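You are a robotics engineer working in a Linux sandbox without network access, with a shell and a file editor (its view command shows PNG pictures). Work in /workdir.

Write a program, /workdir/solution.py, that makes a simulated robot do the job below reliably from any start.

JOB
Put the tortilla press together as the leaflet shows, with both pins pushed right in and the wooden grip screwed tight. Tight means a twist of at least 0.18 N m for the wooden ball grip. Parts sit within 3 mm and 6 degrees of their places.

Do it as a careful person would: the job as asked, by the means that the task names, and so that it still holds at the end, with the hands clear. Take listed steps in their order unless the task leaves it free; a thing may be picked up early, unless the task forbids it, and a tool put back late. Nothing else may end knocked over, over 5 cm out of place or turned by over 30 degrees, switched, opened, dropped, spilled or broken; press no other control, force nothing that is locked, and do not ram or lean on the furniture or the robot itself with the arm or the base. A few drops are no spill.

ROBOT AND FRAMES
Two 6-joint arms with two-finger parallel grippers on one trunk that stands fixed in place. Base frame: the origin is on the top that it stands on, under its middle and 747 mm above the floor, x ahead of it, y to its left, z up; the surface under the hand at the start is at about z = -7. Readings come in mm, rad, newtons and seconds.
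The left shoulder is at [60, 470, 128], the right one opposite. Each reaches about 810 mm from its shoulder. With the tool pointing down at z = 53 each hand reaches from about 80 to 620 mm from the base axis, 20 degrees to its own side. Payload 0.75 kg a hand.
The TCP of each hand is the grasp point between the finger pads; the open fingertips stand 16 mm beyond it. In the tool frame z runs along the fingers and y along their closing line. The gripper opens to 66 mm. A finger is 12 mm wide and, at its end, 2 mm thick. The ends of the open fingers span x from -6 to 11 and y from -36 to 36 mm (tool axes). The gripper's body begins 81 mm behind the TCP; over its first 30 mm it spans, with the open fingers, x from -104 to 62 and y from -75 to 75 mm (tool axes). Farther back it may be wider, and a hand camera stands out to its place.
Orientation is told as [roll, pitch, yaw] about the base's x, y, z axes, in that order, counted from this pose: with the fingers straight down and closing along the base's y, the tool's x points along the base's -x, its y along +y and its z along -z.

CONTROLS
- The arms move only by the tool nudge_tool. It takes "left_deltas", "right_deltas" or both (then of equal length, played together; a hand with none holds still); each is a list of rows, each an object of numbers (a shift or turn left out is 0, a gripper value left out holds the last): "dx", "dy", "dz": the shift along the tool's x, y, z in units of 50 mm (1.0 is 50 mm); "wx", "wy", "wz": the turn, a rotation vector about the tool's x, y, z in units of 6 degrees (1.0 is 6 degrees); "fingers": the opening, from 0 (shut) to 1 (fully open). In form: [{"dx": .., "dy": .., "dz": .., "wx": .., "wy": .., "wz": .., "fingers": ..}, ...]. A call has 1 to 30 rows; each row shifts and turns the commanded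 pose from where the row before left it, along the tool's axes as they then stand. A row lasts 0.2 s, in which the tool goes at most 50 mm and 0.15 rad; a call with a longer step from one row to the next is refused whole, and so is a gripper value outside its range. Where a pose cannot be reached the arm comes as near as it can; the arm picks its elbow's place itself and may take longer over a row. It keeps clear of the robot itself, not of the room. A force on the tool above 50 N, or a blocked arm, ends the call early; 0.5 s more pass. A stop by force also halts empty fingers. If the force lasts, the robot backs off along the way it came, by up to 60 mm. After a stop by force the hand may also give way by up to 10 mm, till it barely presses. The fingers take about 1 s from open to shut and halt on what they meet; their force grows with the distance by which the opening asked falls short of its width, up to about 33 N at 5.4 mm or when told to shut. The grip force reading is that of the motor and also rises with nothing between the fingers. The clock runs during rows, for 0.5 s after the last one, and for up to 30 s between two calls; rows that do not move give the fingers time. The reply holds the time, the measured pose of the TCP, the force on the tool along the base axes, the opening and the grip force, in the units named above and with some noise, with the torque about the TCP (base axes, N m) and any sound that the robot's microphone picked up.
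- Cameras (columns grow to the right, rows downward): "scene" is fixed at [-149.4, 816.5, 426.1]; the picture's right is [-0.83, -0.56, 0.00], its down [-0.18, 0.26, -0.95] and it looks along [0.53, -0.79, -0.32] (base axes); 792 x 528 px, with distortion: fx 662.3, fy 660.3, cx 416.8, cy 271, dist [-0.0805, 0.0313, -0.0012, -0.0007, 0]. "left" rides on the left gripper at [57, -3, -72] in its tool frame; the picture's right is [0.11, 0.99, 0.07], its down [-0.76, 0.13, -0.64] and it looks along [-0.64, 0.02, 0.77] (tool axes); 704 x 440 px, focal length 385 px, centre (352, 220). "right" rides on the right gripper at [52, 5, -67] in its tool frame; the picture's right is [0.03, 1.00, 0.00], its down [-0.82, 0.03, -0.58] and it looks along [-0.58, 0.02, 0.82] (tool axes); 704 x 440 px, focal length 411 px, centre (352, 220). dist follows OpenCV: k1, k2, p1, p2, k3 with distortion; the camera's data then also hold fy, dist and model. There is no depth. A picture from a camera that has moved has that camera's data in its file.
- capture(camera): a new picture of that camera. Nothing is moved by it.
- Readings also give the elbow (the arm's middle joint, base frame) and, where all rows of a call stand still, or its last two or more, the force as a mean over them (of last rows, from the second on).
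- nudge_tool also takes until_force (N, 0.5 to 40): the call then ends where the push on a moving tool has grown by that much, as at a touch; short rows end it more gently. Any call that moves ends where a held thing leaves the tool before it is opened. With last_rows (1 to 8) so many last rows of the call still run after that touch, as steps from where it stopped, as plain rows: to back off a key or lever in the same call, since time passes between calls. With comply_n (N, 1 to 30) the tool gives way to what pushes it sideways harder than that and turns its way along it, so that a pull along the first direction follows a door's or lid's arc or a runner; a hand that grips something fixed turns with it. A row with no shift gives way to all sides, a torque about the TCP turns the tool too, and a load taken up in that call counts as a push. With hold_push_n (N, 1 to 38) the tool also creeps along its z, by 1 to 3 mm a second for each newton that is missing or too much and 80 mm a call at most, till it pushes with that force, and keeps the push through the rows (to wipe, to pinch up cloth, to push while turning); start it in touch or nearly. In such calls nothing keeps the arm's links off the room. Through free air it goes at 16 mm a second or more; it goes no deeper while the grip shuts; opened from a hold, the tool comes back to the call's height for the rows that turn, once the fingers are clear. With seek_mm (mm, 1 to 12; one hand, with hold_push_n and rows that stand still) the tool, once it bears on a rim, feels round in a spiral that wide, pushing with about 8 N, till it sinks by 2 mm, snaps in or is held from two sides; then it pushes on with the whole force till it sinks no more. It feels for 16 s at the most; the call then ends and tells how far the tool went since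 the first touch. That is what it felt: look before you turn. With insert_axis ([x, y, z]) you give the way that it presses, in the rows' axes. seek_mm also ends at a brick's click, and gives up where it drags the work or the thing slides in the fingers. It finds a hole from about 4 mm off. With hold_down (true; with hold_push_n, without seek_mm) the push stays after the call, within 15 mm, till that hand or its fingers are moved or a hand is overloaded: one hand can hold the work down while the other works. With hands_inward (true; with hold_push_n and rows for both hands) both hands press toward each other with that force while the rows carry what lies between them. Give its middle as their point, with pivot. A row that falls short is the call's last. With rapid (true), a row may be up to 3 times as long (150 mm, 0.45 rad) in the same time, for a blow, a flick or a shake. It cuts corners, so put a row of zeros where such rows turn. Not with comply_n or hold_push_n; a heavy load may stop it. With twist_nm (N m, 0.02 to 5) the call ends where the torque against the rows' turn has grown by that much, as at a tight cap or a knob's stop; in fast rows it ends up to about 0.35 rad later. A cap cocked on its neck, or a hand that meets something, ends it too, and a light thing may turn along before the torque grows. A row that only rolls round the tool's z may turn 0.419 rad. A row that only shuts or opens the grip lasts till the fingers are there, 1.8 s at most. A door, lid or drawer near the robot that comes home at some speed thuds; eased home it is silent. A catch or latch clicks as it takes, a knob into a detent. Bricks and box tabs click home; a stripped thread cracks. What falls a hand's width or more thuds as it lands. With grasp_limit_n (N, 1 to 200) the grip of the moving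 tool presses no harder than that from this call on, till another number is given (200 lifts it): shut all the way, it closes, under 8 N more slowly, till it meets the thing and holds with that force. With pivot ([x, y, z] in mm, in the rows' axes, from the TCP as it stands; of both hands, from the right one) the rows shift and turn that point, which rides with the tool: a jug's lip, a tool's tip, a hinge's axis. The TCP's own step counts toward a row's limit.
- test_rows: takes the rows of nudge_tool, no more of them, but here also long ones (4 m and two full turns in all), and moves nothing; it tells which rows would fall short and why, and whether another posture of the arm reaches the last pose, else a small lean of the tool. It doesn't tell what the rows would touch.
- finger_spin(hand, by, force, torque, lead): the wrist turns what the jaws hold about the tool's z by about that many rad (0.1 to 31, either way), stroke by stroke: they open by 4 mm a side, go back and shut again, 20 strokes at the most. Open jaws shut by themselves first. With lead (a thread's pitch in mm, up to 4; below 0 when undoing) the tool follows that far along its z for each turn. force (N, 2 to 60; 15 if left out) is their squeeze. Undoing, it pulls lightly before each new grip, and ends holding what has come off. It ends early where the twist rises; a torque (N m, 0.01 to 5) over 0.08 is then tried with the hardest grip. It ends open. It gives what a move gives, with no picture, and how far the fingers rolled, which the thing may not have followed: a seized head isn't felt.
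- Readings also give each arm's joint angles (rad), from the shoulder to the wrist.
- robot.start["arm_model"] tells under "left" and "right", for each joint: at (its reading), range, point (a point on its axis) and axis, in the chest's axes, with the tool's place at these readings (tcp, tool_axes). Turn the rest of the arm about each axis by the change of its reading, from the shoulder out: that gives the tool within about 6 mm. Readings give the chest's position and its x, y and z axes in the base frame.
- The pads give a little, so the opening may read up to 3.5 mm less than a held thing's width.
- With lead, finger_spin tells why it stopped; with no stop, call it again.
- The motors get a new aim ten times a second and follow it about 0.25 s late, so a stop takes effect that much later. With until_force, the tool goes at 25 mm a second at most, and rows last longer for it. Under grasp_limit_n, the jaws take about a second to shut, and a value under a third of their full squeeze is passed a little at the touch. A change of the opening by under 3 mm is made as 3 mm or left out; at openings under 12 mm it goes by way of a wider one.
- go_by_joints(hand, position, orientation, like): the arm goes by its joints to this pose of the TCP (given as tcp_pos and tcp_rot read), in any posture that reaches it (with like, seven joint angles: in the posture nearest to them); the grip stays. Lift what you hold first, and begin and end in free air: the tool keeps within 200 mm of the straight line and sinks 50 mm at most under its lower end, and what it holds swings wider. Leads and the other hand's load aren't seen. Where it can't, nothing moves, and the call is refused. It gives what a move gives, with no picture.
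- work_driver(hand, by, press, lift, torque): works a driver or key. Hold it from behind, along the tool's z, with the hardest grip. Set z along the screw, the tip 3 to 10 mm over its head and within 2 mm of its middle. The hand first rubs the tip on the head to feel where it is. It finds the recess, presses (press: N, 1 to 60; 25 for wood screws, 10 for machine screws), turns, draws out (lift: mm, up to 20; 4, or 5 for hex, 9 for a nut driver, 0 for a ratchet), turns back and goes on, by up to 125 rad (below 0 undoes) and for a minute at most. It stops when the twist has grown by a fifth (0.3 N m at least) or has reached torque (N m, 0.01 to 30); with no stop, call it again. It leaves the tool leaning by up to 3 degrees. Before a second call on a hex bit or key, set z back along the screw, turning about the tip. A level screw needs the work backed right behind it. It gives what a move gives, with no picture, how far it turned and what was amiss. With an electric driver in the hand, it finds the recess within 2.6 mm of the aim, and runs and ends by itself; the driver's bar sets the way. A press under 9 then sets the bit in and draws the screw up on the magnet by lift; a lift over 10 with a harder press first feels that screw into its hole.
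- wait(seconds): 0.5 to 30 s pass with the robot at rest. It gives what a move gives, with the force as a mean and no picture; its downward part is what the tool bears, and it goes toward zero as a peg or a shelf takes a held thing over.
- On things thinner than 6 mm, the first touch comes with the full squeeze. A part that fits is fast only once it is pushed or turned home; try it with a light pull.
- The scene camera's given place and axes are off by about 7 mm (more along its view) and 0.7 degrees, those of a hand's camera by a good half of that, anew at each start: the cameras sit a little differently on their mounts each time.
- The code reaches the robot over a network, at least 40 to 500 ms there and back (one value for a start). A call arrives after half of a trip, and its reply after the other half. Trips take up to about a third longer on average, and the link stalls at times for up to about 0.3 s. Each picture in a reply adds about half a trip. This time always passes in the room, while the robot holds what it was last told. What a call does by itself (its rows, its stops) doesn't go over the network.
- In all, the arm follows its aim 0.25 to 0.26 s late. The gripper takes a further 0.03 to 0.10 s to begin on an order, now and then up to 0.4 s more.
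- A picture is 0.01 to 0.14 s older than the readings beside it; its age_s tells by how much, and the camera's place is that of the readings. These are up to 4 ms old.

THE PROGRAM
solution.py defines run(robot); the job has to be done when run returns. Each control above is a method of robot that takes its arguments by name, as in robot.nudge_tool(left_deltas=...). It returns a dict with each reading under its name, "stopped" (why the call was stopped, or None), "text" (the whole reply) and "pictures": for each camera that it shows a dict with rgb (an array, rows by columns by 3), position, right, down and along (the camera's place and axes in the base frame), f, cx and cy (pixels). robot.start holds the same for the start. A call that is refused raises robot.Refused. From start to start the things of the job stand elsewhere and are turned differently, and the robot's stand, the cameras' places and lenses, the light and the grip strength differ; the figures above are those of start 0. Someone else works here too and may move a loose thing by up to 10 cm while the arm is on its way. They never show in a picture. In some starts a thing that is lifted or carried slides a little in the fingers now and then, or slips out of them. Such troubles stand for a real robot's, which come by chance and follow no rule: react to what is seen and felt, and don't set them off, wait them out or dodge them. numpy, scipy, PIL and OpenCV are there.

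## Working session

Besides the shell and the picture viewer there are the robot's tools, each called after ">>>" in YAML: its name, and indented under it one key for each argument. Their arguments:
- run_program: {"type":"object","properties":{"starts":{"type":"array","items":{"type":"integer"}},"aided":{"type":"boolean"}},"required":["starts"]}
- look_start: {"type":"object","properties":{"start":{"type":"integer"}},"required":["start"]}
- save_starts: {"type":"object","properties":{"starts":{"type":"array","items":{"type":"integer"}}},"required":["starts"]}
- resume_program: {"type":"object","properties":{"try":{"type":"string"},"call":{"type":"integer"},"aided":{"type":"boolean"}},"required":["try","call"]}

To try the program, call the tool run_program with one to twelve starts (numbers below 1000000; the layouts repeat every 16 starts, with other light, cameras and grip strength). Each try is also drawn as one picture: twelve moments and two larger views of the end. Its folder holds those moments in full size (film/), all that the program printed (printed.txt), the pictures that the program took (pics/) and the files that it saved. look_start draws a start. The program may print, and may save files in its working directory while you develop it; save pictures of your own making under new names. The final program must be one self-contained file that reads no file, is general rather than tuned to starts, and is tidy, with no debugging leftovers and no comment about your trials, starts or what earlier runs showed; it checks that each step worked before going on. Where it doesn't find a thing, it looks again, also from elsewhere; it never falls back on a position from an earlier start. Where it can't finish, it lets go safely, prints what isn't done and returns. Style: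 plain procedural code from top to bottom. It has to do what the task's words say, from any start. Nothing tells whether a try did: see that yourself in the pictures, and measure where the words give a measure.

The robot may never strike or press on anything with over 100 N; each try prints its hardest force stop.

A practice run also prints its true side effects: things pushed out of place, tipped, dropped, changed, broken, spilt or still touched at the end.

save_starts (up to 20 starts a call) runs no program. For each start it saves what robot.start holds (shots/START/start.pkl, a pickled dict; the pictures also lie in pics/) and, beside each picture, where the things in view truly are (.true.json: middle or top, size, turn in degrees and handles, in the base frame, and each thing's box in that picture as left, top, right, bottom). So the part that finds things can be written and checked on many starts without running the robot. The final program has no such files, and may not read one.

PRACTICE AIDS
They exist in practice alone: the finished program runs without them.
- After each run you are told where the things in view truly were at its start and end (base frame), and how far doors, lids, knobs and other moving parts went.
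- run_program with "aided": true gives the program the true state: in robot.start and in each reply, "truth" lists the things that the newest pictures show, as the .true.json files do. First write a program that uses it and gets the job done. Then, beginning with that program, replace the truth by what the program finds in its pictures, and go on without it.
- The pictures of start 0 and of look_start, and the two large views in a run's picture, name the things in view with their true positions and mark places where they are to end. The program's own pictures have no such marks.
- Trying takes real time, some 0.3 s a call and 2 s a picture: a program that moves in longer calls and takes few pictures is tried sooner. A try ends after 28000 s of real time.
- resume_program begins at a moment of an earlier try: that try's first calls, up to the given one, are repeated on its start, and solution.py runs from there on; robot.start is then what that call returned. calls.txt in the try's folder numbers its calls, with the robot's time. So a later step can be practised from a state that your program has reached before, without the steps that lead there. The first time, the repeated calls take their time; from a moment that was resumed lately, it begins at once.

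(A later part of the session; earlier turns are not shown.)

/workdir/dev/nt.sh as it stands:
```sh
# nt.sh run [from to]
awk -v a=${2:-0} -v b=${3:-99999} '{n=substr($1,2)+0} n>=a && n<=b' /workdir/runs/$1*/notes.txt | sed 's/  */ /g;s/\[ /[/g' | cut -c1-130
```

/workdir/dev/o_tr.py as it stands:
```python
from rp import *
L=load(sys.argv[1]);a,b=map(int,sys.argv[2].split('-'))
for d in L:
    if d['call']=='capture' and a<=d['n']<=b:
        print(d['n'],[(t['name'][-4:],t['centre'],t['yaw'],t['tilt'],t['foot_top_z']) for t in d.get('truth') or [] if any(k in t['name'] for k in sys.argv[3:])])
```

```bash
cd /workdir/dev; ls; wc -l p[0-9]_*.py
```

```text
build.py
calls.py
crop.py
ed.py
fing.py
fit0.pkl
fit0.py
fit1.py
fit2.py
geo.py
jt.py
lay.py
lib.py
libold.py
models.py
mont.py
nt.sh
o_aim.py
o_al.py
o_at.py
o_bias.py
o_board.py
o_bore.py
o_cmp.py
o_creep.py
o_drag.py
o_eye.py
o_false.py
o_find.py
o_flip.py
o_fric.py
o_gm.py
o_gm2.py
o_gr.py
o_hit.py
o_hold.py
o_j.py
o_lev.py
o_lie.py
o_lie2.py
o_loc.py
o_lv.py
o_marks.py
o_mem.py
o_miss.py
o_mouth.py
o_out.py
o_pin.py
o_pl.py
o_pq.py
o_ps.py
o_rel.py
o_rl.py
o_room.py
o_sl.py
o_slide.py
o_srch.py
o_st.py
o_sur.py
o_tip.py
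o_tip2.py
o_top.py
o_tr.py
o_tw.py
o_twin.py
o_vw.py
ov.py
p1_core.py
p2_find.py
p3_move.py
p4_look.py
p5_take.py
p6_slide.py
p7_pins.py
p8_grip.py
p9_run.py
probe_lib.py
rp.py
t1.py
t2.py
t3.py
t4.py
t_end.py
t_grip.py
t_id.py
t_pin.py
t_push.py
t_settle.py
t_stuck.py
t_survey.py
th.pkl
wrap.py
  576 p1_core.py
  187 p2_find.py
  263 p3_move.py
   76 p4_look.py
  324 p5_take.py
  202 p6_slide.py
  145 p7_pins.py
   97 p8_grip.py
   86 p9_run.py
 1956 total
```

```bash
cd /workdir/dev; cat p5_take.py
```

```text
# ---------------------------------------------------------------- taking and laying down

TOWARD_STOP = {"plate": 0.8, "lever": -1.2}  # how far behind its hinge an eye is set down
LEEWAY = {"plate": (2.5, 3, 2.5), "lever": (3, 5, 2.5)}  # how far off its hinge an eye may seem to lie
OVER_EARS = 22.2  # how high over its hinge an eye passes clear of the ears
PIN_OF = {"plate": "first pin", "lever": "second pin"}


def seat(name):
    """The pose that a part has in the finished press."""
    if name == "grip":
        T = where("lever") @ pose(size() * (STUD_TOP * Y + BOSS_TOP * Z))
        return T @ turn(heading((inv(T) @ where(name))[:3, 0]) * Z)
    if name in PINS:
        return where("base") @ pose(size() * (HINGE[name] + (EAR_FACE + PIN_SHOULDER) * X), np.pi * Z)
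    return where("base") @ pose(size() * (HINGE[name] - EYE[name]))


def miss(name):
    """Where a part's eye, tip or neck is from its place, in the axes that it has there."""
    point = PIN_TIP if name in PINS else EYE.get(name, ZERO)
    return apply(inv(seat(name)), spot(name, point)) - size() * point


def shaft():
    return size() * (PIN_TIP[0] - PIN_SHOULDER)


def between_ears(name):
    return length(miss(name)[1:]) < 14 and length(miss(name)[0]) < 4


def engaged(name, within=7):
    """Whether a pin's tip is in the part's hinge, or the grip's neck over the stud."""
    if name not in W["est"] or (name == "grip" and "lever" not in W["fitted"]):
        return False
    if name in EYE:
        return between_ears(name) and engaged(PIN_OF[name])
    x, y, z = miss(name).tolist()
    if name in PINS:
        return bool(2.5 - shaft() < x < 8 and abs(y) < within and np.hypot(y, z) < min(9, x + shaft()))
    return bool(np.hypot(x, y) < within and -12 < z < 7)


def grasp(point, yaw, pitch):
    """The tool's pose in a part's axes: from above, leaning back by pitch from the heading yaw."""
    return pose(size() * np.array(point), yaw * DEG * Z) @ turn((180 - pitch) * DEG * Y) @ pose(-PAD)


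def grasps_for(name, up):
    """How wide a part is where it is taken from its side up, and the grasps, each with its cost."""
    if name in PINS:
        return 17.8, [(abs(pitch - 24) / 15, grasp(-X, 0, pitch)) for pitch in (8, 16, 24, 30)]
    if name == "lever" and up[2] < 0.7:
        lying = pose(BAR_MIDDLE * Z, np.sign(up[0]) * np.pi / 2 * Y)
        return 12.9, [(abs(pitch) / 30, lying @ grasp((0, 135, 1.5), yaw, pitch))
                      for yaw in (90, -90) for pitch in (0, 15, -15)]
    if name in EYE:
        width, point, toward_eye = ((11.2, (0, 6, 18.9), 90) if name == "plate"
                                    else (13.2, (0, 108, -0.5), -90))
        return width, [(abs(pitch) / 30 + (yaw != toward_eye), grasp(point, yaw, pitch))
                       for yaw in (90, -90) for pitch in (0, 15, 30, -15, -30)]
    if up[2] > 0.7:
        return 31.4, [(0, grasp(21 * Z, yaw, 0) @ pose(1.5 * X)) for yaw in range(0, 360, 20)]
    if up[2] < -0.85:
        return 20.4, [(0, turn(np.pi * X) @ grasp(-5 * Z, yaw, 0)) for yaw in range(0, 360, 20)]
    lying = turn(heading(up) * Z) @ pose(3 * Z, np.pi / 2 * Y)
    return 20.4, [(0, lying @ grasp(ZERO, yaw, 0)) for yaw in (0, 180)]


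def strain(hand, tool, width, posts):
    """Near zero for a pose that the arm takes with ease, and the more the tighter it gets."""
    above = raised(tool, 40)
    return (30 * max(0, 0.15 - joint_margin(hand, tool, above))
            + 0.2 * max(0, 12 - room_for(hand, tool, width), 12 - gap_to_room(*arm_balls(hand, above, width)))
            + 0.4 * max(0, 3 - gap_to(posts, *arm_balls(hand, tool, width)))
            + 0.02 * abs(joints_for(hand, tool)[5]))


def close_on(name, hand, hold, width, away=Z, gap=7):
    """Closes the fingers on a part that is so wide, coming from the side away. If a finger lands
    on something next to the part, they come again closer to it; a pin rolls aside for them."""
    width *= size()
    for gaps in ((gap, gap), (gap - 4.5, gap - 4.5), (-2.5, 9), (9, -2.5))[:4 if name in PINS else 2]:
        travel(hand, pose(45 * away) @ where(name) @ hold)
        loosen(name, 1, 0.01 * Z)
        if not see(snap(hand), name):
            raise Setback(f"the {name} is no longer where it was")
        fingers(hand, width + sum(gaps))
        goal = where(name) @ hold @ pose((gaps[0] - gaps[1]) / 2 * Y)
        move(hand, pose(18 * away) @ goal, 8)
        for distance in (15, 10, 5, 0):
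            settle(hand, pose(distance * away) @ goal, PAD, 2.5 if distance and min(gaps) > 3 else 1.3, 4)
        if (apply(where(hand), PAD) - apply(goal, PAD)) @ away < 4:
            break
        note('blocked', gaps, apply(where(hand), PAD) - apply(goal, PAD), force(hand))
        ease(hand)
    before = inv(where(hand)) @ where(name)
    fingers(hand, 0, grasp_limit_n=200)
    note('closed on', name, round(opening(hand) - width, 1), apply(before @ hold, PAD) - PAD)
    if not -4.5 < opening(hand) - width < 2.5:
        fingers(hand, width + 14)
        if name in EYE and name not in W["fitted"]:
            del W["est"][name]
        raise Setback(f"the fingers have missed the {name}")
    pad, across = apply(before @ hold, PAD), (before @ hold)[:3, 1]
    return pose(pad * [1, 0, 1], np.cross(across, Y)) @ pose(-pad) @ before


def loosen_in_hand(name, shift, swing):
    """Allows for a held part having slid between the pads, and swung about them."""
    T = inv(W["est"][name]) @ pose(PAD)
    R = T[:3, :3]
    root = (np.block([[R, np.cross(T[:3, 3], R.T).T], [0 * R, R]])
            * [shift, shift / 3, shift, swing / 2, swing, swing / 3])
    W["cov"][SLOT[name], SLOT[name]] += root @ root.T


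def note_held(name, hand, in_hand):
    assume(name, in_hand, 0, 0, hand)
    loosen_in_hand(name, 1.5, 0.04)
    W["held"][hand] = name, opening(hand)


def see_held(name, shots):
    """Fits a held part to the pictures, allowing for a bigger slide if a small one won't do."""
    for shift, swing in ((0, 0), (4, 0.15)):
        loosen_in_hand(name, shift, swing)
        if any([see(shot, name) for shot in shots]):
            return True
    return False


def upright(name):
    return name in PINS or name not in W["est"] or bool(where(name)[2, 2] > 0.7)


def taker(name):
    """The hand that picks a part up: its usual one, unless the other is much nearer."""
    if name not in W["est"]:
        return OWNER[name]
    return min(HANDS, key=lambda hand: length(middle(name) - SHOULDER[hand])
               - (hand == OWNER[name]) * (250 if name in PINS else 40))


def worker(name):
    """The hand that fits a part. One that isn't upright is turned by passing it to the other hand."""
    hand = hand_of(name) or taker(name)
    return hand if upright(name) else OTHER[hand]


def hand_over(name):
    giver, plans = hand_of(name), []
    hand, (width, grasps) = OTHER[giver], grasps_for(name, Z)
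    if name != "grip":
        grasps = [(cost + strain(hand, seat(name) @ hold, 30, obstacles(*PARTS)), hold)
                  for cost, hold in grasps]
    for tilt, spin, (cost, hold) in product((45, 90), range(0, 360, 15), grasps):
        T = (pose((290, 0, 250), SIDE[giver] * tilt * DEG * X) @ turn(spin * DEG * Z)
             @ pose(-size() * MIDDLE[name]))
        tools = {giver: tool_for(name, T), hand: T @ hold}
        gap = min(gap_between(*arm_balls(giver, tools[giver], 40), *arm_balls(hand, tools[hand], 40)),
                  *(gap_to_room(*arm_balls(arm, tool @ pose(-70 * Z), 40)) + 30 for arm, tool in tools.items()))
        plans.append((min(gap, 12) / 8 - cost / 2 + sum(
            8 * min(joint_margin(arm, tool), 0.3) - 0.05 * abs(joints_for(arm, tool)[5])
            for arm, tool in tools.items()), T, hold))
    _, goal, hold = max(plans, key=itemgetter(0))
    move(giver, raised(where(giver), 110), 20)
    travel(name, goal)
    fingers(hand, 66)
    travel(hand, where(name) @ pose(80 * Z) @ hold)
    loosen_in_hand(name, 1, 0.05)
    see_held(name, [snap(eye) for eye in (giver, hand)])
    in_hand = close_on(name, hand, hold, width, where(name)[:3, 2])
    del W["held"][giver]
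    note_held(name, hand, in_hand)
    fingers(giver, opening(giver) + 26)
    move(giver, where(giver) @ pose(-70 * Z), 12)
    park(giver)
    see_held(name, [snap(hand)])
    mark('handed over')


def take(name):
    """Grasps a part so that it can be brought to its place, and lifts it if it lies loose."""
    hand = taker(name)
    park(OTHER[hand])
    (width, grasps), posts = grasps_for(name, where(name)[2, :3]), obstacles(name)
    ends = [(where(name), posts)] + [(seat(name), posts[:0])] * (name != "grip" and upright(name))
    hold = min(grasps, key=lambda g: g[0] + sum(strain(hand, T @ g[1], width + 14, near)
                                                for T, near in ends))[1]
    W["taken from"] = where(name)
    note_held(name, hand, close_on(name, hand, hold, width))
    if not engaged(name):
        move(hand, raised(where(hand), 30), 10)
    see_held(name, [snap(hand)])
    mark(name + ' held')
    if not upright(name):
        hand_over(name)
    return hand_of(name)


def let_go(hand):
    """Opens the fingers, if they hold a part, and lifts the hand clear."""
    if hand in W["held"]:
        name, width = W["held"].pop(hand)
        attach(name, "base" if engaged(name) else None)
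        loosen(name, 2, SLANT[name] + 0.03 * Z)
        fingers(hand, width + 14)
    move(hand, raised(where(hand), 45), 12)


def see_again(name, shots, shift, swing):
    """Fits a part of the press anew, which may have shifted and swung round by about that much."""
    loosen(name, shift, swing * Z)
    return any([see(shot, name) for shot in shots])


def watch(name, shift=0.4, swing=0.015, both=False):
    """Measures the held part and the press, with its hand's camera or with both."""
    hand = hand_of(name)
    loosen_in_hand(name, shift, swing)
    shots = [snap(eye) for eye in ((OTHER[hand], hand) if both else (hand,))]
    held, base = see_held(name, shots), see_again("base", shots, (shift, shift, 0), swing / 3)
    if name == "lever":
        see(shots[-1], "plate")
    return held and (see_again("lever", shots, 0.2, swing / 2) if name == "grip" else base)


def look_on(name, hand, inward):
    """Brings the free hand's camera to where it sees the held part meet the press, looking toward
    the middle of the press by that share."""
    target = spot("base", TALL_HINGE + STUD_TOP * Y if name == "grip" else HINGE[name] + 5 * Z)
    ahead = unit(target - SHOULDER[hand])
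    if name == "grip":
        aim_camera(hand, target, heading(ahead), 22 * DEG, 240, 55)
    else:
        aim_camera(hand, target, heading(ahead + inward * unit(middle("base") - target)), 42 * DEG, 210)


def bring(name, offset):
    """Carries the held part to that offset from its place, following the press if it has been moved."""
    eye = OTHER[hand_of(name)]
    for _ in range(3):
        travel(name, seat(name) @ offset)
        if name not in PINS:
            look_on(name, eye, -0.3)
        if watch(name, 2, 0.05, name not in PINS):
            return
        locate("base", eye)
        park(eye)
        if awkwardness(base_state()[None], obstacles(*PARTS), name)[0] > 25:
            break
    raise Setback("the base isn't where it was")


def lower_between_ears(name):
    """Brings the held part's eye down between its ears, aiming a little to either side if it lands
    on one. Gives how far aside it went in."""
    eye, over = size() * EYE[name], size() * OVER_EARS
    for aside in (0, 0, -1.4, 1.4, -2.8, 2.8):
        goal = seat(name) @ pose(aside * X)
        move(name, raised(goal, over), 6)
        settle(name, raised(goal, over), eye, (0.5, 1.2, 1.8))
        settle(name, raised(goal, 8), eye, (0.5, 1.2, 3.5), 3)
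        watch(name, 0.6, 0.04, True)
        note('between', miss(name))
        if between_ears(name):
            return aside
    raise Setback(f"the {name} doesn't go between its ears")


def set_down(name, aside):
    """Lays the held part on the press, with its eye by the stop behind the ears."""
    hand, goal = hand_of(name), seat(name) @ pose(aside * X)
    move(name, raised(goal, 4), 3)
    settle(name, goal @ pose((0, TOWARD_STOP[name], 1.5)), size() * EYE[name], (1.5, 0.7, 1.5), 6)
    ease(hand)
    if name == "lever":
        note('set down', miss(name), force(hand))
        bear(hand, -3.5 * goal[:3, 1])
        note('at stop', miss(name), force(hand))
        ease(hand)
    let_go(hand)


def lies_right(name, shots):
    """Measures the plate or the lever on the base, where it can swing a little to either side."""
    attach(name, "base")
    guesses = [W["est"][name]] + [pose(size() * HINGE[name], swing * DEG * Z) @ pose(-size() * EYE[name])
                                  for swing in (-5, -2.5, 0, 2.5, 5)]
    doubt = (1.5, 1.5, 0.5), (0.005, SLANT[name] / 2, 0.018), "base"
    proof, W["est"], W["cov"] = max((try_pose(name, T, doubt, shots, own, 25)
                                     for T, own in product(guesses, shots)), key=itemgetter(0))
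    askew = length(rotation_of(inv(seat(name)) @ where(name)))
    note('lies', name, round(proof), miss(name), rotation_of(inv(seat(name)) @ where(name)) / DEG)
    return proof > 0 and (abs(miss(name)) < LEEWAY[name]).all() and askew < 5 * DEG


def on_top(name):
    """Whether no later part has been fitted yet."""
    return not W["fitted"] & set(STEPS[STEPS.index(name) + 1:])


def inspect_press(hand):
    """Measures the base, and checks that what lies on it without a pin hasn't shifted."""
    shots = locate("base", hand)
    for name in ("lever", "plate"):
        if name in W["fitted"] and not lies_right(name, shots) and on_top(name) and not engaged(name):
            W["fitted"].remove(name)
            raise Setback(f"the {name} has shifted")


def lay(name):
    hand = take(name)
    if not engaged(name):
        bring(name, pose((size() * OVER_EARS + 12) * Z))
    look_on(name, OTHER[hand], 0.8)
    watch(name, 0.3, 0.01, True)
    set_down(name, 0 if between_ears(name) else lower_between_ears(name))
    shots = [snap(eye) for eye in (OTHER[hand], hand)]
    see_again("base", shots, 0.3, 0.003)
    if not lies_right(name, shots):
        raise Setback(f"the {name} doesn't lie in its place")
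```

```bash
cd /workdir/dev; cat p4_look.py p9_run.py; sh nt.sh 048_start137 | cut -c1-170 | head -150
```

```text
# ---------------------------------------------------------------- looking for a part

# Wide views for the left hand, mirrored for the right: x, y, bearing and dip in degrees.
WIDE_VIEWS = ((320, 370, -30, 70), (200, 300, -70, 80), (330, 210, -62, 70), (310, 25, -70, 55))
MORE_VIEWS = ((420, 150, -35, 55), (190, 140, -95, 65), (170, 330, -90, 80), (430, 330, -10, 60),
              (330, 510, 10, 70))


def wide_look(hand, x, y, bearing, dip):
    return look(hand, np.array([x, y * SIDE[hand], 0]), bearing * SIDE[hand] * DEG, dip * DEG, 355)


def glimpse(name, shots):
    """Notes roughly where a part lies, without trusting so small a likeness any further."""
    est, cov = dict(W["est"]), W["cov"].copy()
    if not search(name, shots):
        return False
    T, W["est"], W["cov"] = where(name), est, cov
    assume(name, T, 10, 0.05)
    return True


def survey():
    """Looks over the whole table with both hands, and learns how their cameras sit."""
    shots = {}
    for hand in HANDS:
        shots[hand] = [wide_look(hand, *view) for view in WIDE_VIEWS]
        for shot in shots[hand]:
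            see(shot, hand)
        learn_colours(hand, shots[hand])
        park(hand)
    find_board(shots["left"] + shots["right"])
    search("base", shots["right"]) or search("base", shots["left"])
    for name in PARTS[1:]:
        glimpse(name, shots[OWNER[name]])
    for hand in HANDS[::-1]:
        locate("base", hand)
    find_board(shots["left"] + shots["right"])


def look_around(name, hand):
    """Takes wide views until the part shows. Each call goes on with other views than the last."""
    rounds = list(product((hand, OTHER[hand]), (WIDE_VIEWS, MORE_VIEWS)))
    for _ in rounds:
        eye, views = rounds[W["rounds"] % len(rounds)]
        W["rounds"] += 1
        if eye not in W["held"]:
            park(OTHER[eye])
            if glimpse(name, [wide_look(eye, *view) for view in views]):
                return
    raise Setback(f"the {name} is nowhere to be seen")


def locate(name, hand):
    """Measures a part's pose from two sides, and follows it if it isn't where it was."""
    found = name in W["est"]
    for attempt in range(6):
        if not found:
            look_around(name, hand)
        park(OTHER[hand])
        target = middle(name)
        bearing = heading(target - SHOULDER[hand]) + (0, 0.3, 0, -0.3, 0, 0.5)[attempt]
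        distance = 240 if name in ("base", "plate") else 195
        shots = [look(hand, target + end * side * where(name)[:3, 1], bearing + side * SIDE[hand] * 35 * DEG,
                      dip * DEG, distance)
                 for side, dip in ((-1, 42), (1, 58)) for end in ((-85, 85) if name == "lever" else (0,))]
        if name == "base":
            loosen(name, (2, 2, 0), 0.02 * Z)
        found = (name == "base" and all([see(shot, name) for shot in shots])) or search(name, shots, True)
        note('located', name, found, middle(name) - target, where(name)[2, :3], [round(fit(shot, name)[0], 2) for shot in shots])
        if found and length(middle(name) - target) < 45:
            if np.mean([fit(shot, name)[0] > GOOD_FIT for shot in shots]) > 0.7:
                W["rounds"] = 0
                return shots
            found = attempt % 2 == 0
    raise Setback(f"the {name} can't be made out")
# ---------------------------------------------------------------- the job

def set_aside(name):
    """Lays a held part back where it came from, or else on a free spot of the board nearby."""
    hand, posts, origin, plans = hand_of(name), obstacles()[::3], W["taken from"], []
    edges, places = size() * SHAPES[name]["edges"][::8, :3], [origin]
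    for x, y, yaw, rest in product(range(200, 441, 40), range(0, 481, 40), range(4), RESTS[name]):
        T = resting(name, (x, y * SIDE[hand]), yaw * np.pi / 2, *rest[:2])
        places.append(raised(T, ground() - apply(T, edges)[:, 2].min()))
    for T in places:
        points, tool = apply(T, edges), tool_for(name, T)
        beyond = (abs(apply(inv(W["board"]), points)[:, :2]) + 15 - W["board size"]).max()
        plans.append((max(0, 25 - gap_to(posts * [1, 1, 0], points * [1, 1, 0], 0)) + 0.5 * max(0, beyond)
                      + 10 * strain(hand, tool, 45, posts) + 300 * max(0, 0.8 + tool[2, 2])
                      + 0.02 * length(T[:2, 3] - origin[:2, 3]), T))
    goal = min(plans, key=itemgetter(0))[1]
    travel(name, raised(goal, 16))
    for height in (11, 6, 1):
        settle(name, raised(goal, height), size() * MIDDLE[name], 2, 2)


def clear_hands():
    """Eases both arms, puts down what they still hold, and takes them away from the work."""
    for hand, (name, width) in list(W["held"].items()):
        if opening(hand) < 0.45 * width or engaged(name):
            let_go(hand)
    for hand in sorted(HANDS, key=lambda hand: hand in W["held"]):
        ease(hand)
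        if hand in W["held"]:
            set_aside(W["held"][hand][0])
        elif opening(hand) > 8:
            fingers(hand, opening(hand) + 8)
        if where(hand)[2, 3] < ground() + 130:
            let_go(hand)
        park(hand)


def next_step():
    """Does the first step that is still to do. True when none is left and the pins are still in."""
    name = next((name for name in STEPS if name not in W["fitted"]), None)
    if name is None:
        line_up()
        for pin in PINS:
            check_pin(pin)
        return True
    if name == "grip":
        inspect_press(worker(name))
    locate(name, taker(name))
    if make_room(name):
        locate(name, taker(name))
    if name in EYE:
        lay(name)
    elif name in PINS:
        set_pin(name)
    else:
        screw_grip()
    W["fitted"].add(name)
    mark(name)
    return False


def run(robot):
    begin(robot)
    done = False
    for attempt in range(ATTEMPTS + 2):
        try:
            if attempt:
                clear_hands()
            if attempt >= ATTEMPTS:
                break
            if "board" not in W:
                survey()
            elif not done:
                inspect_press(HANDS[attempt % 2])
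            mark('base known')
            while not done:
                done = next_step()
            for hand in HANDS:
                park(hand)
            print("The tortilla press is put together.")
            return
        except (Setback, robot.Refused) as trouble:
            print(f"Setback: {trouble}.")
            mark('setback')
    undone = ["fitting the " + name for name in STEPS if name not in W["fitted"]]
    print("Not done: " + ", ".join(undone + ["lining up and checking the parts"]) + ".")
[22] located base True [0.9 -2. -0.4] [0. 0. 1.] [0.36, 0.33]
[27] located base True [-2.7 0.4 0.7] [0. 0. 1.] [0.37, 0.33]
[27] == base known t=56
[31] located plate True [4.2 -0.7 0.9] [0. -0. 1.] [0.45, 0.51]
[40] located lever True [2.2 2.7 1.4] [0. 0. 1.] [0.38, 0.5, 0.38, 0.38]
[40] slide [282.9 -57.9 -92.6] ('right', -94, 8, array([292.9, -27.9]), -118)
[43] steady left [232.5 305. 19.9] -5.40
[51] pressing [-0.3 1.3 -1.1] [-4.1 4.2 16.5]
[63] closed on base 1.30 [-1.1 0.6 -0.7]
[82] located base True [1.5 0.1 -0. ] [0. -0. 1.] [0.36, 0.37]
[88] located base True [-0.1 -1.1 0.1] [0. -0. 1.] [0.36, 0.37]
[88] slid [291.8 -27.2 -117.7]
[92] located plate True [0. 0.6 -0.4] [0. 0. 1.] [0.46, 0.52]
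[101] closed on plate 0.30 [0.1 0.6 0.3]
[102] ! stopped in row 5 (left hand): the held thing left the tool; the commanded pose is now the measured one
[102] == setback t=188
[114] located base True [0.3 0.1 0. ] [0. -0. 1.] [0.37, 0.38]
[114] == base known t=208
[120] located plate True [-0.8 2. -32.9] [0. 0. 1.] [0.47, 0.51]
[130] closed on plate 0.30 [0.2 -0.2 1.2]
[132] == plate held t=236
[138] not seen 138 base 0.00
[141] not seen 141 base 0.00
[148] not seen 148 base 0.00
[148] between [0.5 -0.4 7.1]
[155] lies plate 31 [1. -0.1 0.7] [0.1 0.1 -0.2]
[155] == plate t=261
[160] located first pin True [-7.5 8.4 -0.3] [-0.1 0. 1. ] [0.26, 0.27]
[170] closed on first pin -1.40 [-0.1 -1. 1.2]
[172] == first pin held t=291
[194] entered [-0.5 -0.2 -0.4]
[207] entered [3.6 0.1 1.9]
[209] push [-40.7 -0.2 1.6] 9 [290.7 -26. -116.6]
[211] push [-40. -0. 1.7] 8 [290.9 -24.8 -115.4]
[211] hold down [-34.8 43.8 29.8] 23
[219] pressing [-1.6 -1.8 -2. ] [5.7 0.5 36.5]
[222] push [-37.3 -0. 0.1] 9 [291. -24.9 -115.5]
[224] push [-34.8 -0.3 0.2] 6 [291.1 -24.9 -115.3]
[226] push [-34.3 -0.2 0.2] 13 [291. -24.9 -115.3]
[228] push [-33.7 -0.1 0.1] 19 [290.9 -24.9 -115.3]
[230] push [-33.3 -0.1 0.2] 23 [290.9 -25. -115.2]
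[232] push [-33.5 -0.2 0.2] 26 [291. -24.8 -114.9]
[234] push [-32.7 -0.4 0. ] 27 [291.9 -25. -114.4]
[236] push [-32.1 -0.3 -0.1] 26 [293.2 -25.9 -112.9]
[239] drawn [-52.2 -0.5 1.2] [2.9 4.4 -1.1]
[241] == setback t=365
[258] located base True [0.7 1. -0. ] [0. -0. 1.] [0.32, 0.23]
[258] == base known t=396
[264] located plate True [-6.1 -2.7 0.3] [-0. 0. 1.] [0.45, 0.37]
[272] located lever True [2.7 1.1 0.1] [0. 0. 1.] [0.37, 0.5, 0.35, 0.39]
[272] slide [296.2 -24.1 -112.8] ('left', -94, 8, array([216.2, 5.9]), -108)
[274] steady right [257.5 -432.5 20.1] -4.74
[282] pressing [0.4 0.8 -2.6] [-4.6 -2.7 18.6]
[294] closed on base 1.30 [1. 0.2 -0.2]
[313] located base True [-0.8 0. 0. ] [0. 0. 1.] [0.27, 0.26]
[319] located base True [0.2 -0.1 -0.1] [0. 0. 1.] [0.3, 0.34]
[319] slid [214.4 5.9 -107.7]
[323] located plate True [-75.8 27. -0.6] [0. 0. 1.] [0.4, 0.43]
[327] located plate True [-0.4 0.2 -0.2] [0. 0. 1.] [0.47, 0.46]
[341] closed on plate 0.30 [-1.1 -0.7 -0.5]
[343] == plate held t=546
[349] not seen 349 base 0.00
[352] not seen 352 base 0.00
[360] not seen 360 base 0.00
[360] between [3. -0.5 18.5]
[376] not seen 376 base 0.00
[376] between [-0.1 0.1 8.1]
[383] lies plate 33 [0.8 0. 0.6] [0. -0.2 -0.2]
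[383] == plate t=586
[388] located first pin True [-1.9 -0.3 -4.3] [-0. -0. 1.] [0.26, 0.3]
[396] closed on first pin 5.10 [0.8 -0.7 1.3]
[397] == setback t=615
[408] located base True [1.6 1.7 -0.1] [0. -0. 1.] [0.35, 0.34]
[408] lies plate 50 [0.2 -0.3 1.1] [0.2 -0.1 0.1]
[408] == base known t=633
[412] located first pin True [4. 0.3 -0.5] [-0. 0. 1.] [0.27, 0.3]
[424] closed on first pin 5.30 [1.1 -3.3 0.7]
[425] == setback t=662
[436] located base True [0.7 -1. -0.1] [0. 0. 1.] [0.29, 0.28]
[436] lies plate 40 [-0. -0.3 0.4] [0.1 0. -0. ]
[436] == base known t=680
[442] located first pin True [-1.1 2.7 -0.6] [-0. 0. 1.] [0.25, 0.31]
[452] closed on first pin 4.90 [1.4 0.5 0.8]
[453] == setback t=712
[464] located base True [1.2 0.5 -0. ] [0. 0. 1.] [0.35, 0.34]
[464] lies plate 50 [0.1 -0.4 0.8] [0.2 -0. 0.1]
[464] == base known t=729
[468] located first pin True [4.1 -7.8 0.5] [-0. -0. 1.] [0.23, 0.3]
[476] blocked (7, 7) [-0.4 1. 4.7] [-10.4 -3.7 12.9]
[492] closed on first pin -1.40 [1.2 -0.4 0.5]
[494] == first pin held t=766
[512] entered [3.1 -0.1 1.4]
[514] push [-41.7 -0.1 0.9] 10 [219.2 8.8 -105.4]
[516] push [-40.4 -0.1 1.4] 8 [219.9 10.2 -104.5]
[518] push [-40.1 -0.1 1.5] 8 [220.4 11.6 -103.7]
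[518] hold down [-34.8 43.7 29.8] 16
[524] pressing [-1.4 3.5 -2.1] [-1.5 12.3 39.2]
[527] push [-36.4 -0. 0.1] 10 [220.2 11.1 -104. ]
[529] push [-33.8 0.1 0.1] 4 [220.7 11.3 -103.9]
[531] push [-30.5 -0. 0.1] 12 [220.4 10.8 -104. ]
[533] push [-30.5 -0.1 0.1] 18 [220.5 11.1 -103.9]
[535] push [-28.7 -0.2 0.2] 13 [220.4 11.2 -103.9]
[537] push [-23.1 -0.1 0.1] 13 [220.7 10.6 -103.8]
[539] push [-16.5 -0.1 0.2] 15 [220.6 10.9 -103.6]
[541] push [-9.6 -0.1 0.2] 13 [220.3 10.5 -103.7]
[543] push [-4.8 0. 0. ] 17 [220.3 10.7 -103.7]
[545] push [-0. 0. 0.1] 16 [220.6 10.6 -103.5]
[547] push [-0.3 0.1 0.1] 20 [220.6 10.4 -103.3]
[556] checked first pin [-0.4 -0.2 0.3]
[556] == first pin t=832
[564] located lever True [7.5 3.7 0.2] [0. 0. 1.] [0.35, 0.5, 0.42, 0.38]
[574] closed on lever 1.20 [0.2 0.2 0.7]
[576] == lever held t=867
[577] ! stopped in row 5 (right hand): the held thing left the tool; the commanded pose is now the measured one
[577] == setback t=870
[589] located base True [-0.5 0.3 -0. ] [0. -0. 1.] [0.29, 0.21]
[589] lies plate 41 [0.3 0.5 0.4] [0.2 -0. 1. ]
[589] == base known t=890
[599] located lever False [0. 0. 0.] [-0. -0.1 1. ] [0.03, 0.03, 0.04, 0.07]
[625] located lever True [-24.6 -3.9 -1.1] [0.2 -0. 1. ] [0.1, 0.18, 0.39, 0.26]
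[643] located lever True [25.7 -23.9 -25.1] [-0.8 0.1 0.6] [0.3, 0.4, 0.35, 0.38]
[647] not seen 647 lever 0.07
[647] == setback t=1023
[658] located base True [0.4 0.6 -0. ] [0. -0. 1.] [0.31, 0.36]
[658] lies plate 50 [0.8 0.3 0.7] [0.1 0. 0.7]
[658] == base known t=1042
[666] located lever True [-20.9 7.2 30.6] [-0.7 0.2 0.7] [0.36, 0.13, 0.45, 0.41]
[669] not seen 669 lever 0.07
[669] == setback t=1073
[679] located base True [-0.5 -0.2 -0. ] [0. 0. 1.] [0.3, 0.24]
[679] lies plate 41 [0.6 0.5 0.4] [0.1 0.1 0.7]
[679] == base known t=1091
[688] located lever True [-28.8 16.1 41.4] [-0.8 0.1 0.5] [0.47, 0.24, 0.08, 0.38]
[696] located lever True [8. -49.4 7.8] [-0.9 0.1 0.5] [0.03, 0.13, 0.44, 0.43]
[704] located lever True [7.5 -26.1 3. ] [-0.9 0.1 0.5] [0.49, 0.41, 0.39, 0.1]
[706] not seen 706 lever 0.12
[706] == setback t=1166
[716] located base True [-0.2 0.6 -0. ] [0. -0. 1.] [0.3, 0.34]
[716] lies plate 49 [0.8 0.3 0.6] [0. 0. 0.8]
[716] == base known t=1183
[724] located lever True [1.9 -7.7 -0.6] [-0.8 0.1 0.5] [0.52, 0.4, 0.31, 0.27]
[726] not seen 726 lever 0.12
[726] == setback t=1210
[736] located base True [-0.4 -0.8 0. ] [0. -0. 1.] [0.3, 0.24]
[736] lies plate 42 [0.5 0.4 0.3] [-0. 0.1 0.7]
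[736] == base known t=1228
[745] located lever True [-5.9 15. 2.8] [-0.8 0.1 0.5] [0.51, 0.4, 0.31, 0.27]
[747] not seen 747 lever 0.12
[747] == setback t=1260
[757] located base True [0.5 0.6 0. ] [0. -0. 1.] [0.3, 0.35]
```

```bash
cd /workdir/dev; python3 o_tr.py 048_start137 576-730 base lever | head -40; python3 rp.py 1 048_start137:643,647,724,726; ls ../runs/048_start137 | head
```

```text
576 [('base', [212.0, 11.0, 40.0], -104.0, 0, [9.0, 72.0]), ('ever', [325.0, -213.0, 59.0], 104.0, 0, [45.0, 72.0])]
587 [('base', [212.0, 11.0, 40.0], -104.0, 0, [9.0, 72.0]), ('ever', [316.0, -175.0, 19.0], -68.0, 132, [0.0, 37.0])]
589 [('base', [212.0, 11.0, 40.0], -104.0, 0, [9.0, 72.0]), ('ever', [316.0, -175.0, 19.0], -68.0, 132, [0.0, 37.0])]
593 [('base', [212.0, 11.0, 40.0], -104.0, 0, [9.0, 72.0]), ('ever', [316.0, -175.0, 19.0], -68.0, 132, [0.0, 37.0])]
595 [('base', [212.0, 11.0, 40.0], -104.0, 0, [9.0, 72.0]), ('ever', [316.0, -175.0, 19.0], -68.0, 132, [0.0, 37.0])]
597 [('base', [212.0, 11.0, 40.0], -104.0, 0, [9.0, 72.0]), ('ever', [316.0, -175.0, 19.0], -68.0, 132, [0.0, 37.0])]
599 [('base', [212.0, 11.0, 40.0], -104.0, 0, [9.0, 72.0]), ('ever', [316.0, -175.0, 19.0], -68.0, 132, [0.0, 37.0])]
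601 [('base', [212.0, 11.0, 40.0], -104.0, 0, [9.0, 72.0]), ('ever', [316.0, -175.0, 19.0], -68.0, 132, [0.0, 37.0])]
603 [('base', [212.0, 11.0, 40.0], -104.0, 0, [9.0, 72.0]), ('ever', [316.0, -175.0, 19.0], -68.0, 132, [0.0, 37.0])]
605 [('base', [212.0, 11.0, 40.0], -104.0, 0, [9.0, 72.0]), ('ever', [316.0, -175.0, 19.0], -68.0, 132, [0.0, 37.0])]
607 [('base', [212.0, 11.0, 40.0], -104.0, 0, [9.0, 72.0]), ('ever', [316.0, -175.0, 19.0], -68.0, 132, [0.0, 37.0])]
609 [('base', [212.0, 11.0, 40.0], -104.0, 0, [9.0, 72.0]), ('ever', [316.0, -175.0, 19.0], -68.0, 132, [0.0, 37.0])]
611 [('base', [212.0, 11.0, 40.0], -104.0, 0, [9.0, 72.0]), ('ever', [316.0, -175.0, 19.0], -68.0, 132, [0.0, 37.0])]
613 [('base', [212.0, 11.0, 40.0], -104.0, 0, [9.0, 72.0]), ('ever', [316.0, -175.0, 19.0], -68.0, 132, [0.0, 37.0])]
615 [('base', [212.0, 11.0, 40.0], -104.0, 0, [9.0, 72.0]), ('ever', [316.0, -175.0, 19.0], -68.0, 132, [0.0, 37.0])]
617 [('base', [212.0, 11.0, 40.0], -104.0, 0, [9.0, 72.0]), ('ever', [316.0, -175.0, 19.0], -68.0, 132, [0.0, 37.0])]
619 [('base', [212.0, 11.0, 40.0], -104.0, 0, [9.0, 72.0]), ('ever', [316.0, -175.0, 19.0], -68.0, 132, [0.0, 37.0])]
621 [('base', [212.0, 11.0, 40.0], -104.0, 0, [9.0, 72.0]), ('ever', [316.0, -175.0, 19.0], -68.0, 132, [0.0, 37.0])]
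623 [('base', [212.0, 11.0, 40.0], -104.0, 0, [9.0, 72.0]), ('ever', [316.0, -175.0, 19.0], -68.0, 132, [0.0, 37.0])]
625 [('base', [212.0, 11.0, 40.0], -104.0, 0, [9.0, 72.0]), ('ever', [316.0, -175.0, 19.0], -68.0, 132, [0.0, 37.0])]
628 [('base', [212.0, 11.0, 40.0], -104.0, 0, [9.0, 72.0]), ('ever', [316.0, -175.0, 19.0], -68.0, 132, [0.0, 37.0])]
630 [('base', [212.0, 11.0, 40.0], -104.0, 0, [9.0, 72.0]), ('ever', [316.0, -175.0, 19.0], -68.0, 132, [0.0, 37.0])]
632 [('base', [212.0, 11.0, 40.0], -104.0, 0, [9.0, 72.0]), ('ever', [316.0, -175.0, 19.0], -68.0, 132, [0.0, 37.0])]
634 [('base', [212.0, 11.0, 40.0], -104.0, 0, [9.0, 72.0]), ('ever', [316.0, -175.0, 19.0], -68.0, 132, [0.0, 37.0])]
637 [('base', [212.0, 11.0, 40.0], -104.0, 0, [9.0, 72.0]), ('ever', [316.0, -175.0, 19.0], -68.0, 132, [0.0, 37.0])]
639 [('base', [212.0, 11.0, 40.0], -104.0, 0, [9.0, 72.0]), ('ever', [316.0, -175.0, 19.0], -68.0, 132, [0.0, 37.0])]
641 [('base', [212.0, 11.0, 40.0], -104.0, 0, [9.0, 72.0]), ('ever', [316.0, -175.0, 19.0], -68.0, 132, [0.0, 37.0])]
643 [('base', [212.0, 11.0, 40.0], -104.0, 0, [9.0, 72.0]), ('ever', [316.0, -175.0, 19.0], -68.0, 132, [0.0, 37.0])]
647 [('base', [212.0, 11.0, 40.0], -104.0, 0, [9.0, 72.0]), ('ever', [316.0, -175.0, 19.0], -68.0, 132, [0.0, 37.0])]
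656 [('base', [212.0, 11.0, 40.0], -104.0, 0, [9.0, 72.0]), ('ever', [316.0, -175.0, 19.0], -68.0, 132, [0.0, 37.0])]
658 [('base', [212.0, 11.0, 40.0], -104.0, 0, [9.0, 72.0]), ('ever', [316.0, -175.0, 19.0], -68.0, 132, [0.0, 37.0])]
660 [('base', [212.0, 11.0, 40.0], -104.0, 0, [9.0, 72.0]), ('ever', [316.0, -175.0, 19.0], -68.0, 132, [0.0, 37.0])]
662 [('base', [212.0, 11.0, 40.0], -104.0, 0, [9.0, 72.0]), ('ever', [316.0, -175.0, 19.0], -68.0, 132, [0.0, 37.0])]
664 [('base', [212.0, 11.0, 40.0], -104.0, 0, [9.0, 72.0]), ('ever', [316.0, -175.0, 19.0], -68.0, 132, [0.0, 37.0])]
666 [('base', [212.0, 11.0, 40.0], -104.0, 0, [9.0, 72.0]), ('ever', [316.0, -175.0, 19.0], -68.0, 132, [0.0, 37.0])]
669 [('base', [212.0, 11.0, 40.0], -104.0, 0, [9.0, 72.0]), ('ever', [316.0, -175.0, 19.0], -68.0, 132, [0.0, 37.0])]
677 [('base', [212.0, 11.0, 40.0], -104.0, 0, [9.0, 72.0]), ('ever', [316.0, -175.0, 19.0], -68.0, 132, [0.0, 37.0])]
679 [('base', [212.0, 11.0, 40.0], -104.0, 0, [9.0, 72.0]), ('ever', [316.0, -175.0, 19.0], -68.0, 132, [0.0, 37.0])]
682 [('base', [212.0, 11.0, 40.0], -104.0, 0, [9.0, 72.0]), ('ever', [316.0, -175.0, 19.0], -68.0, 132, [0.0, 37.0])]
684 [('base', [212.0, 11.0, 40.0], -104.0, 0, [9.0, 72.0]), ('ever', [316.0, -175.0, 19.0], -68.0, 132, [0.0, 37.0])]
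calls.txt
film
film.png
log.pkl
notes.txt
pics
printed.txt
solution.py
```

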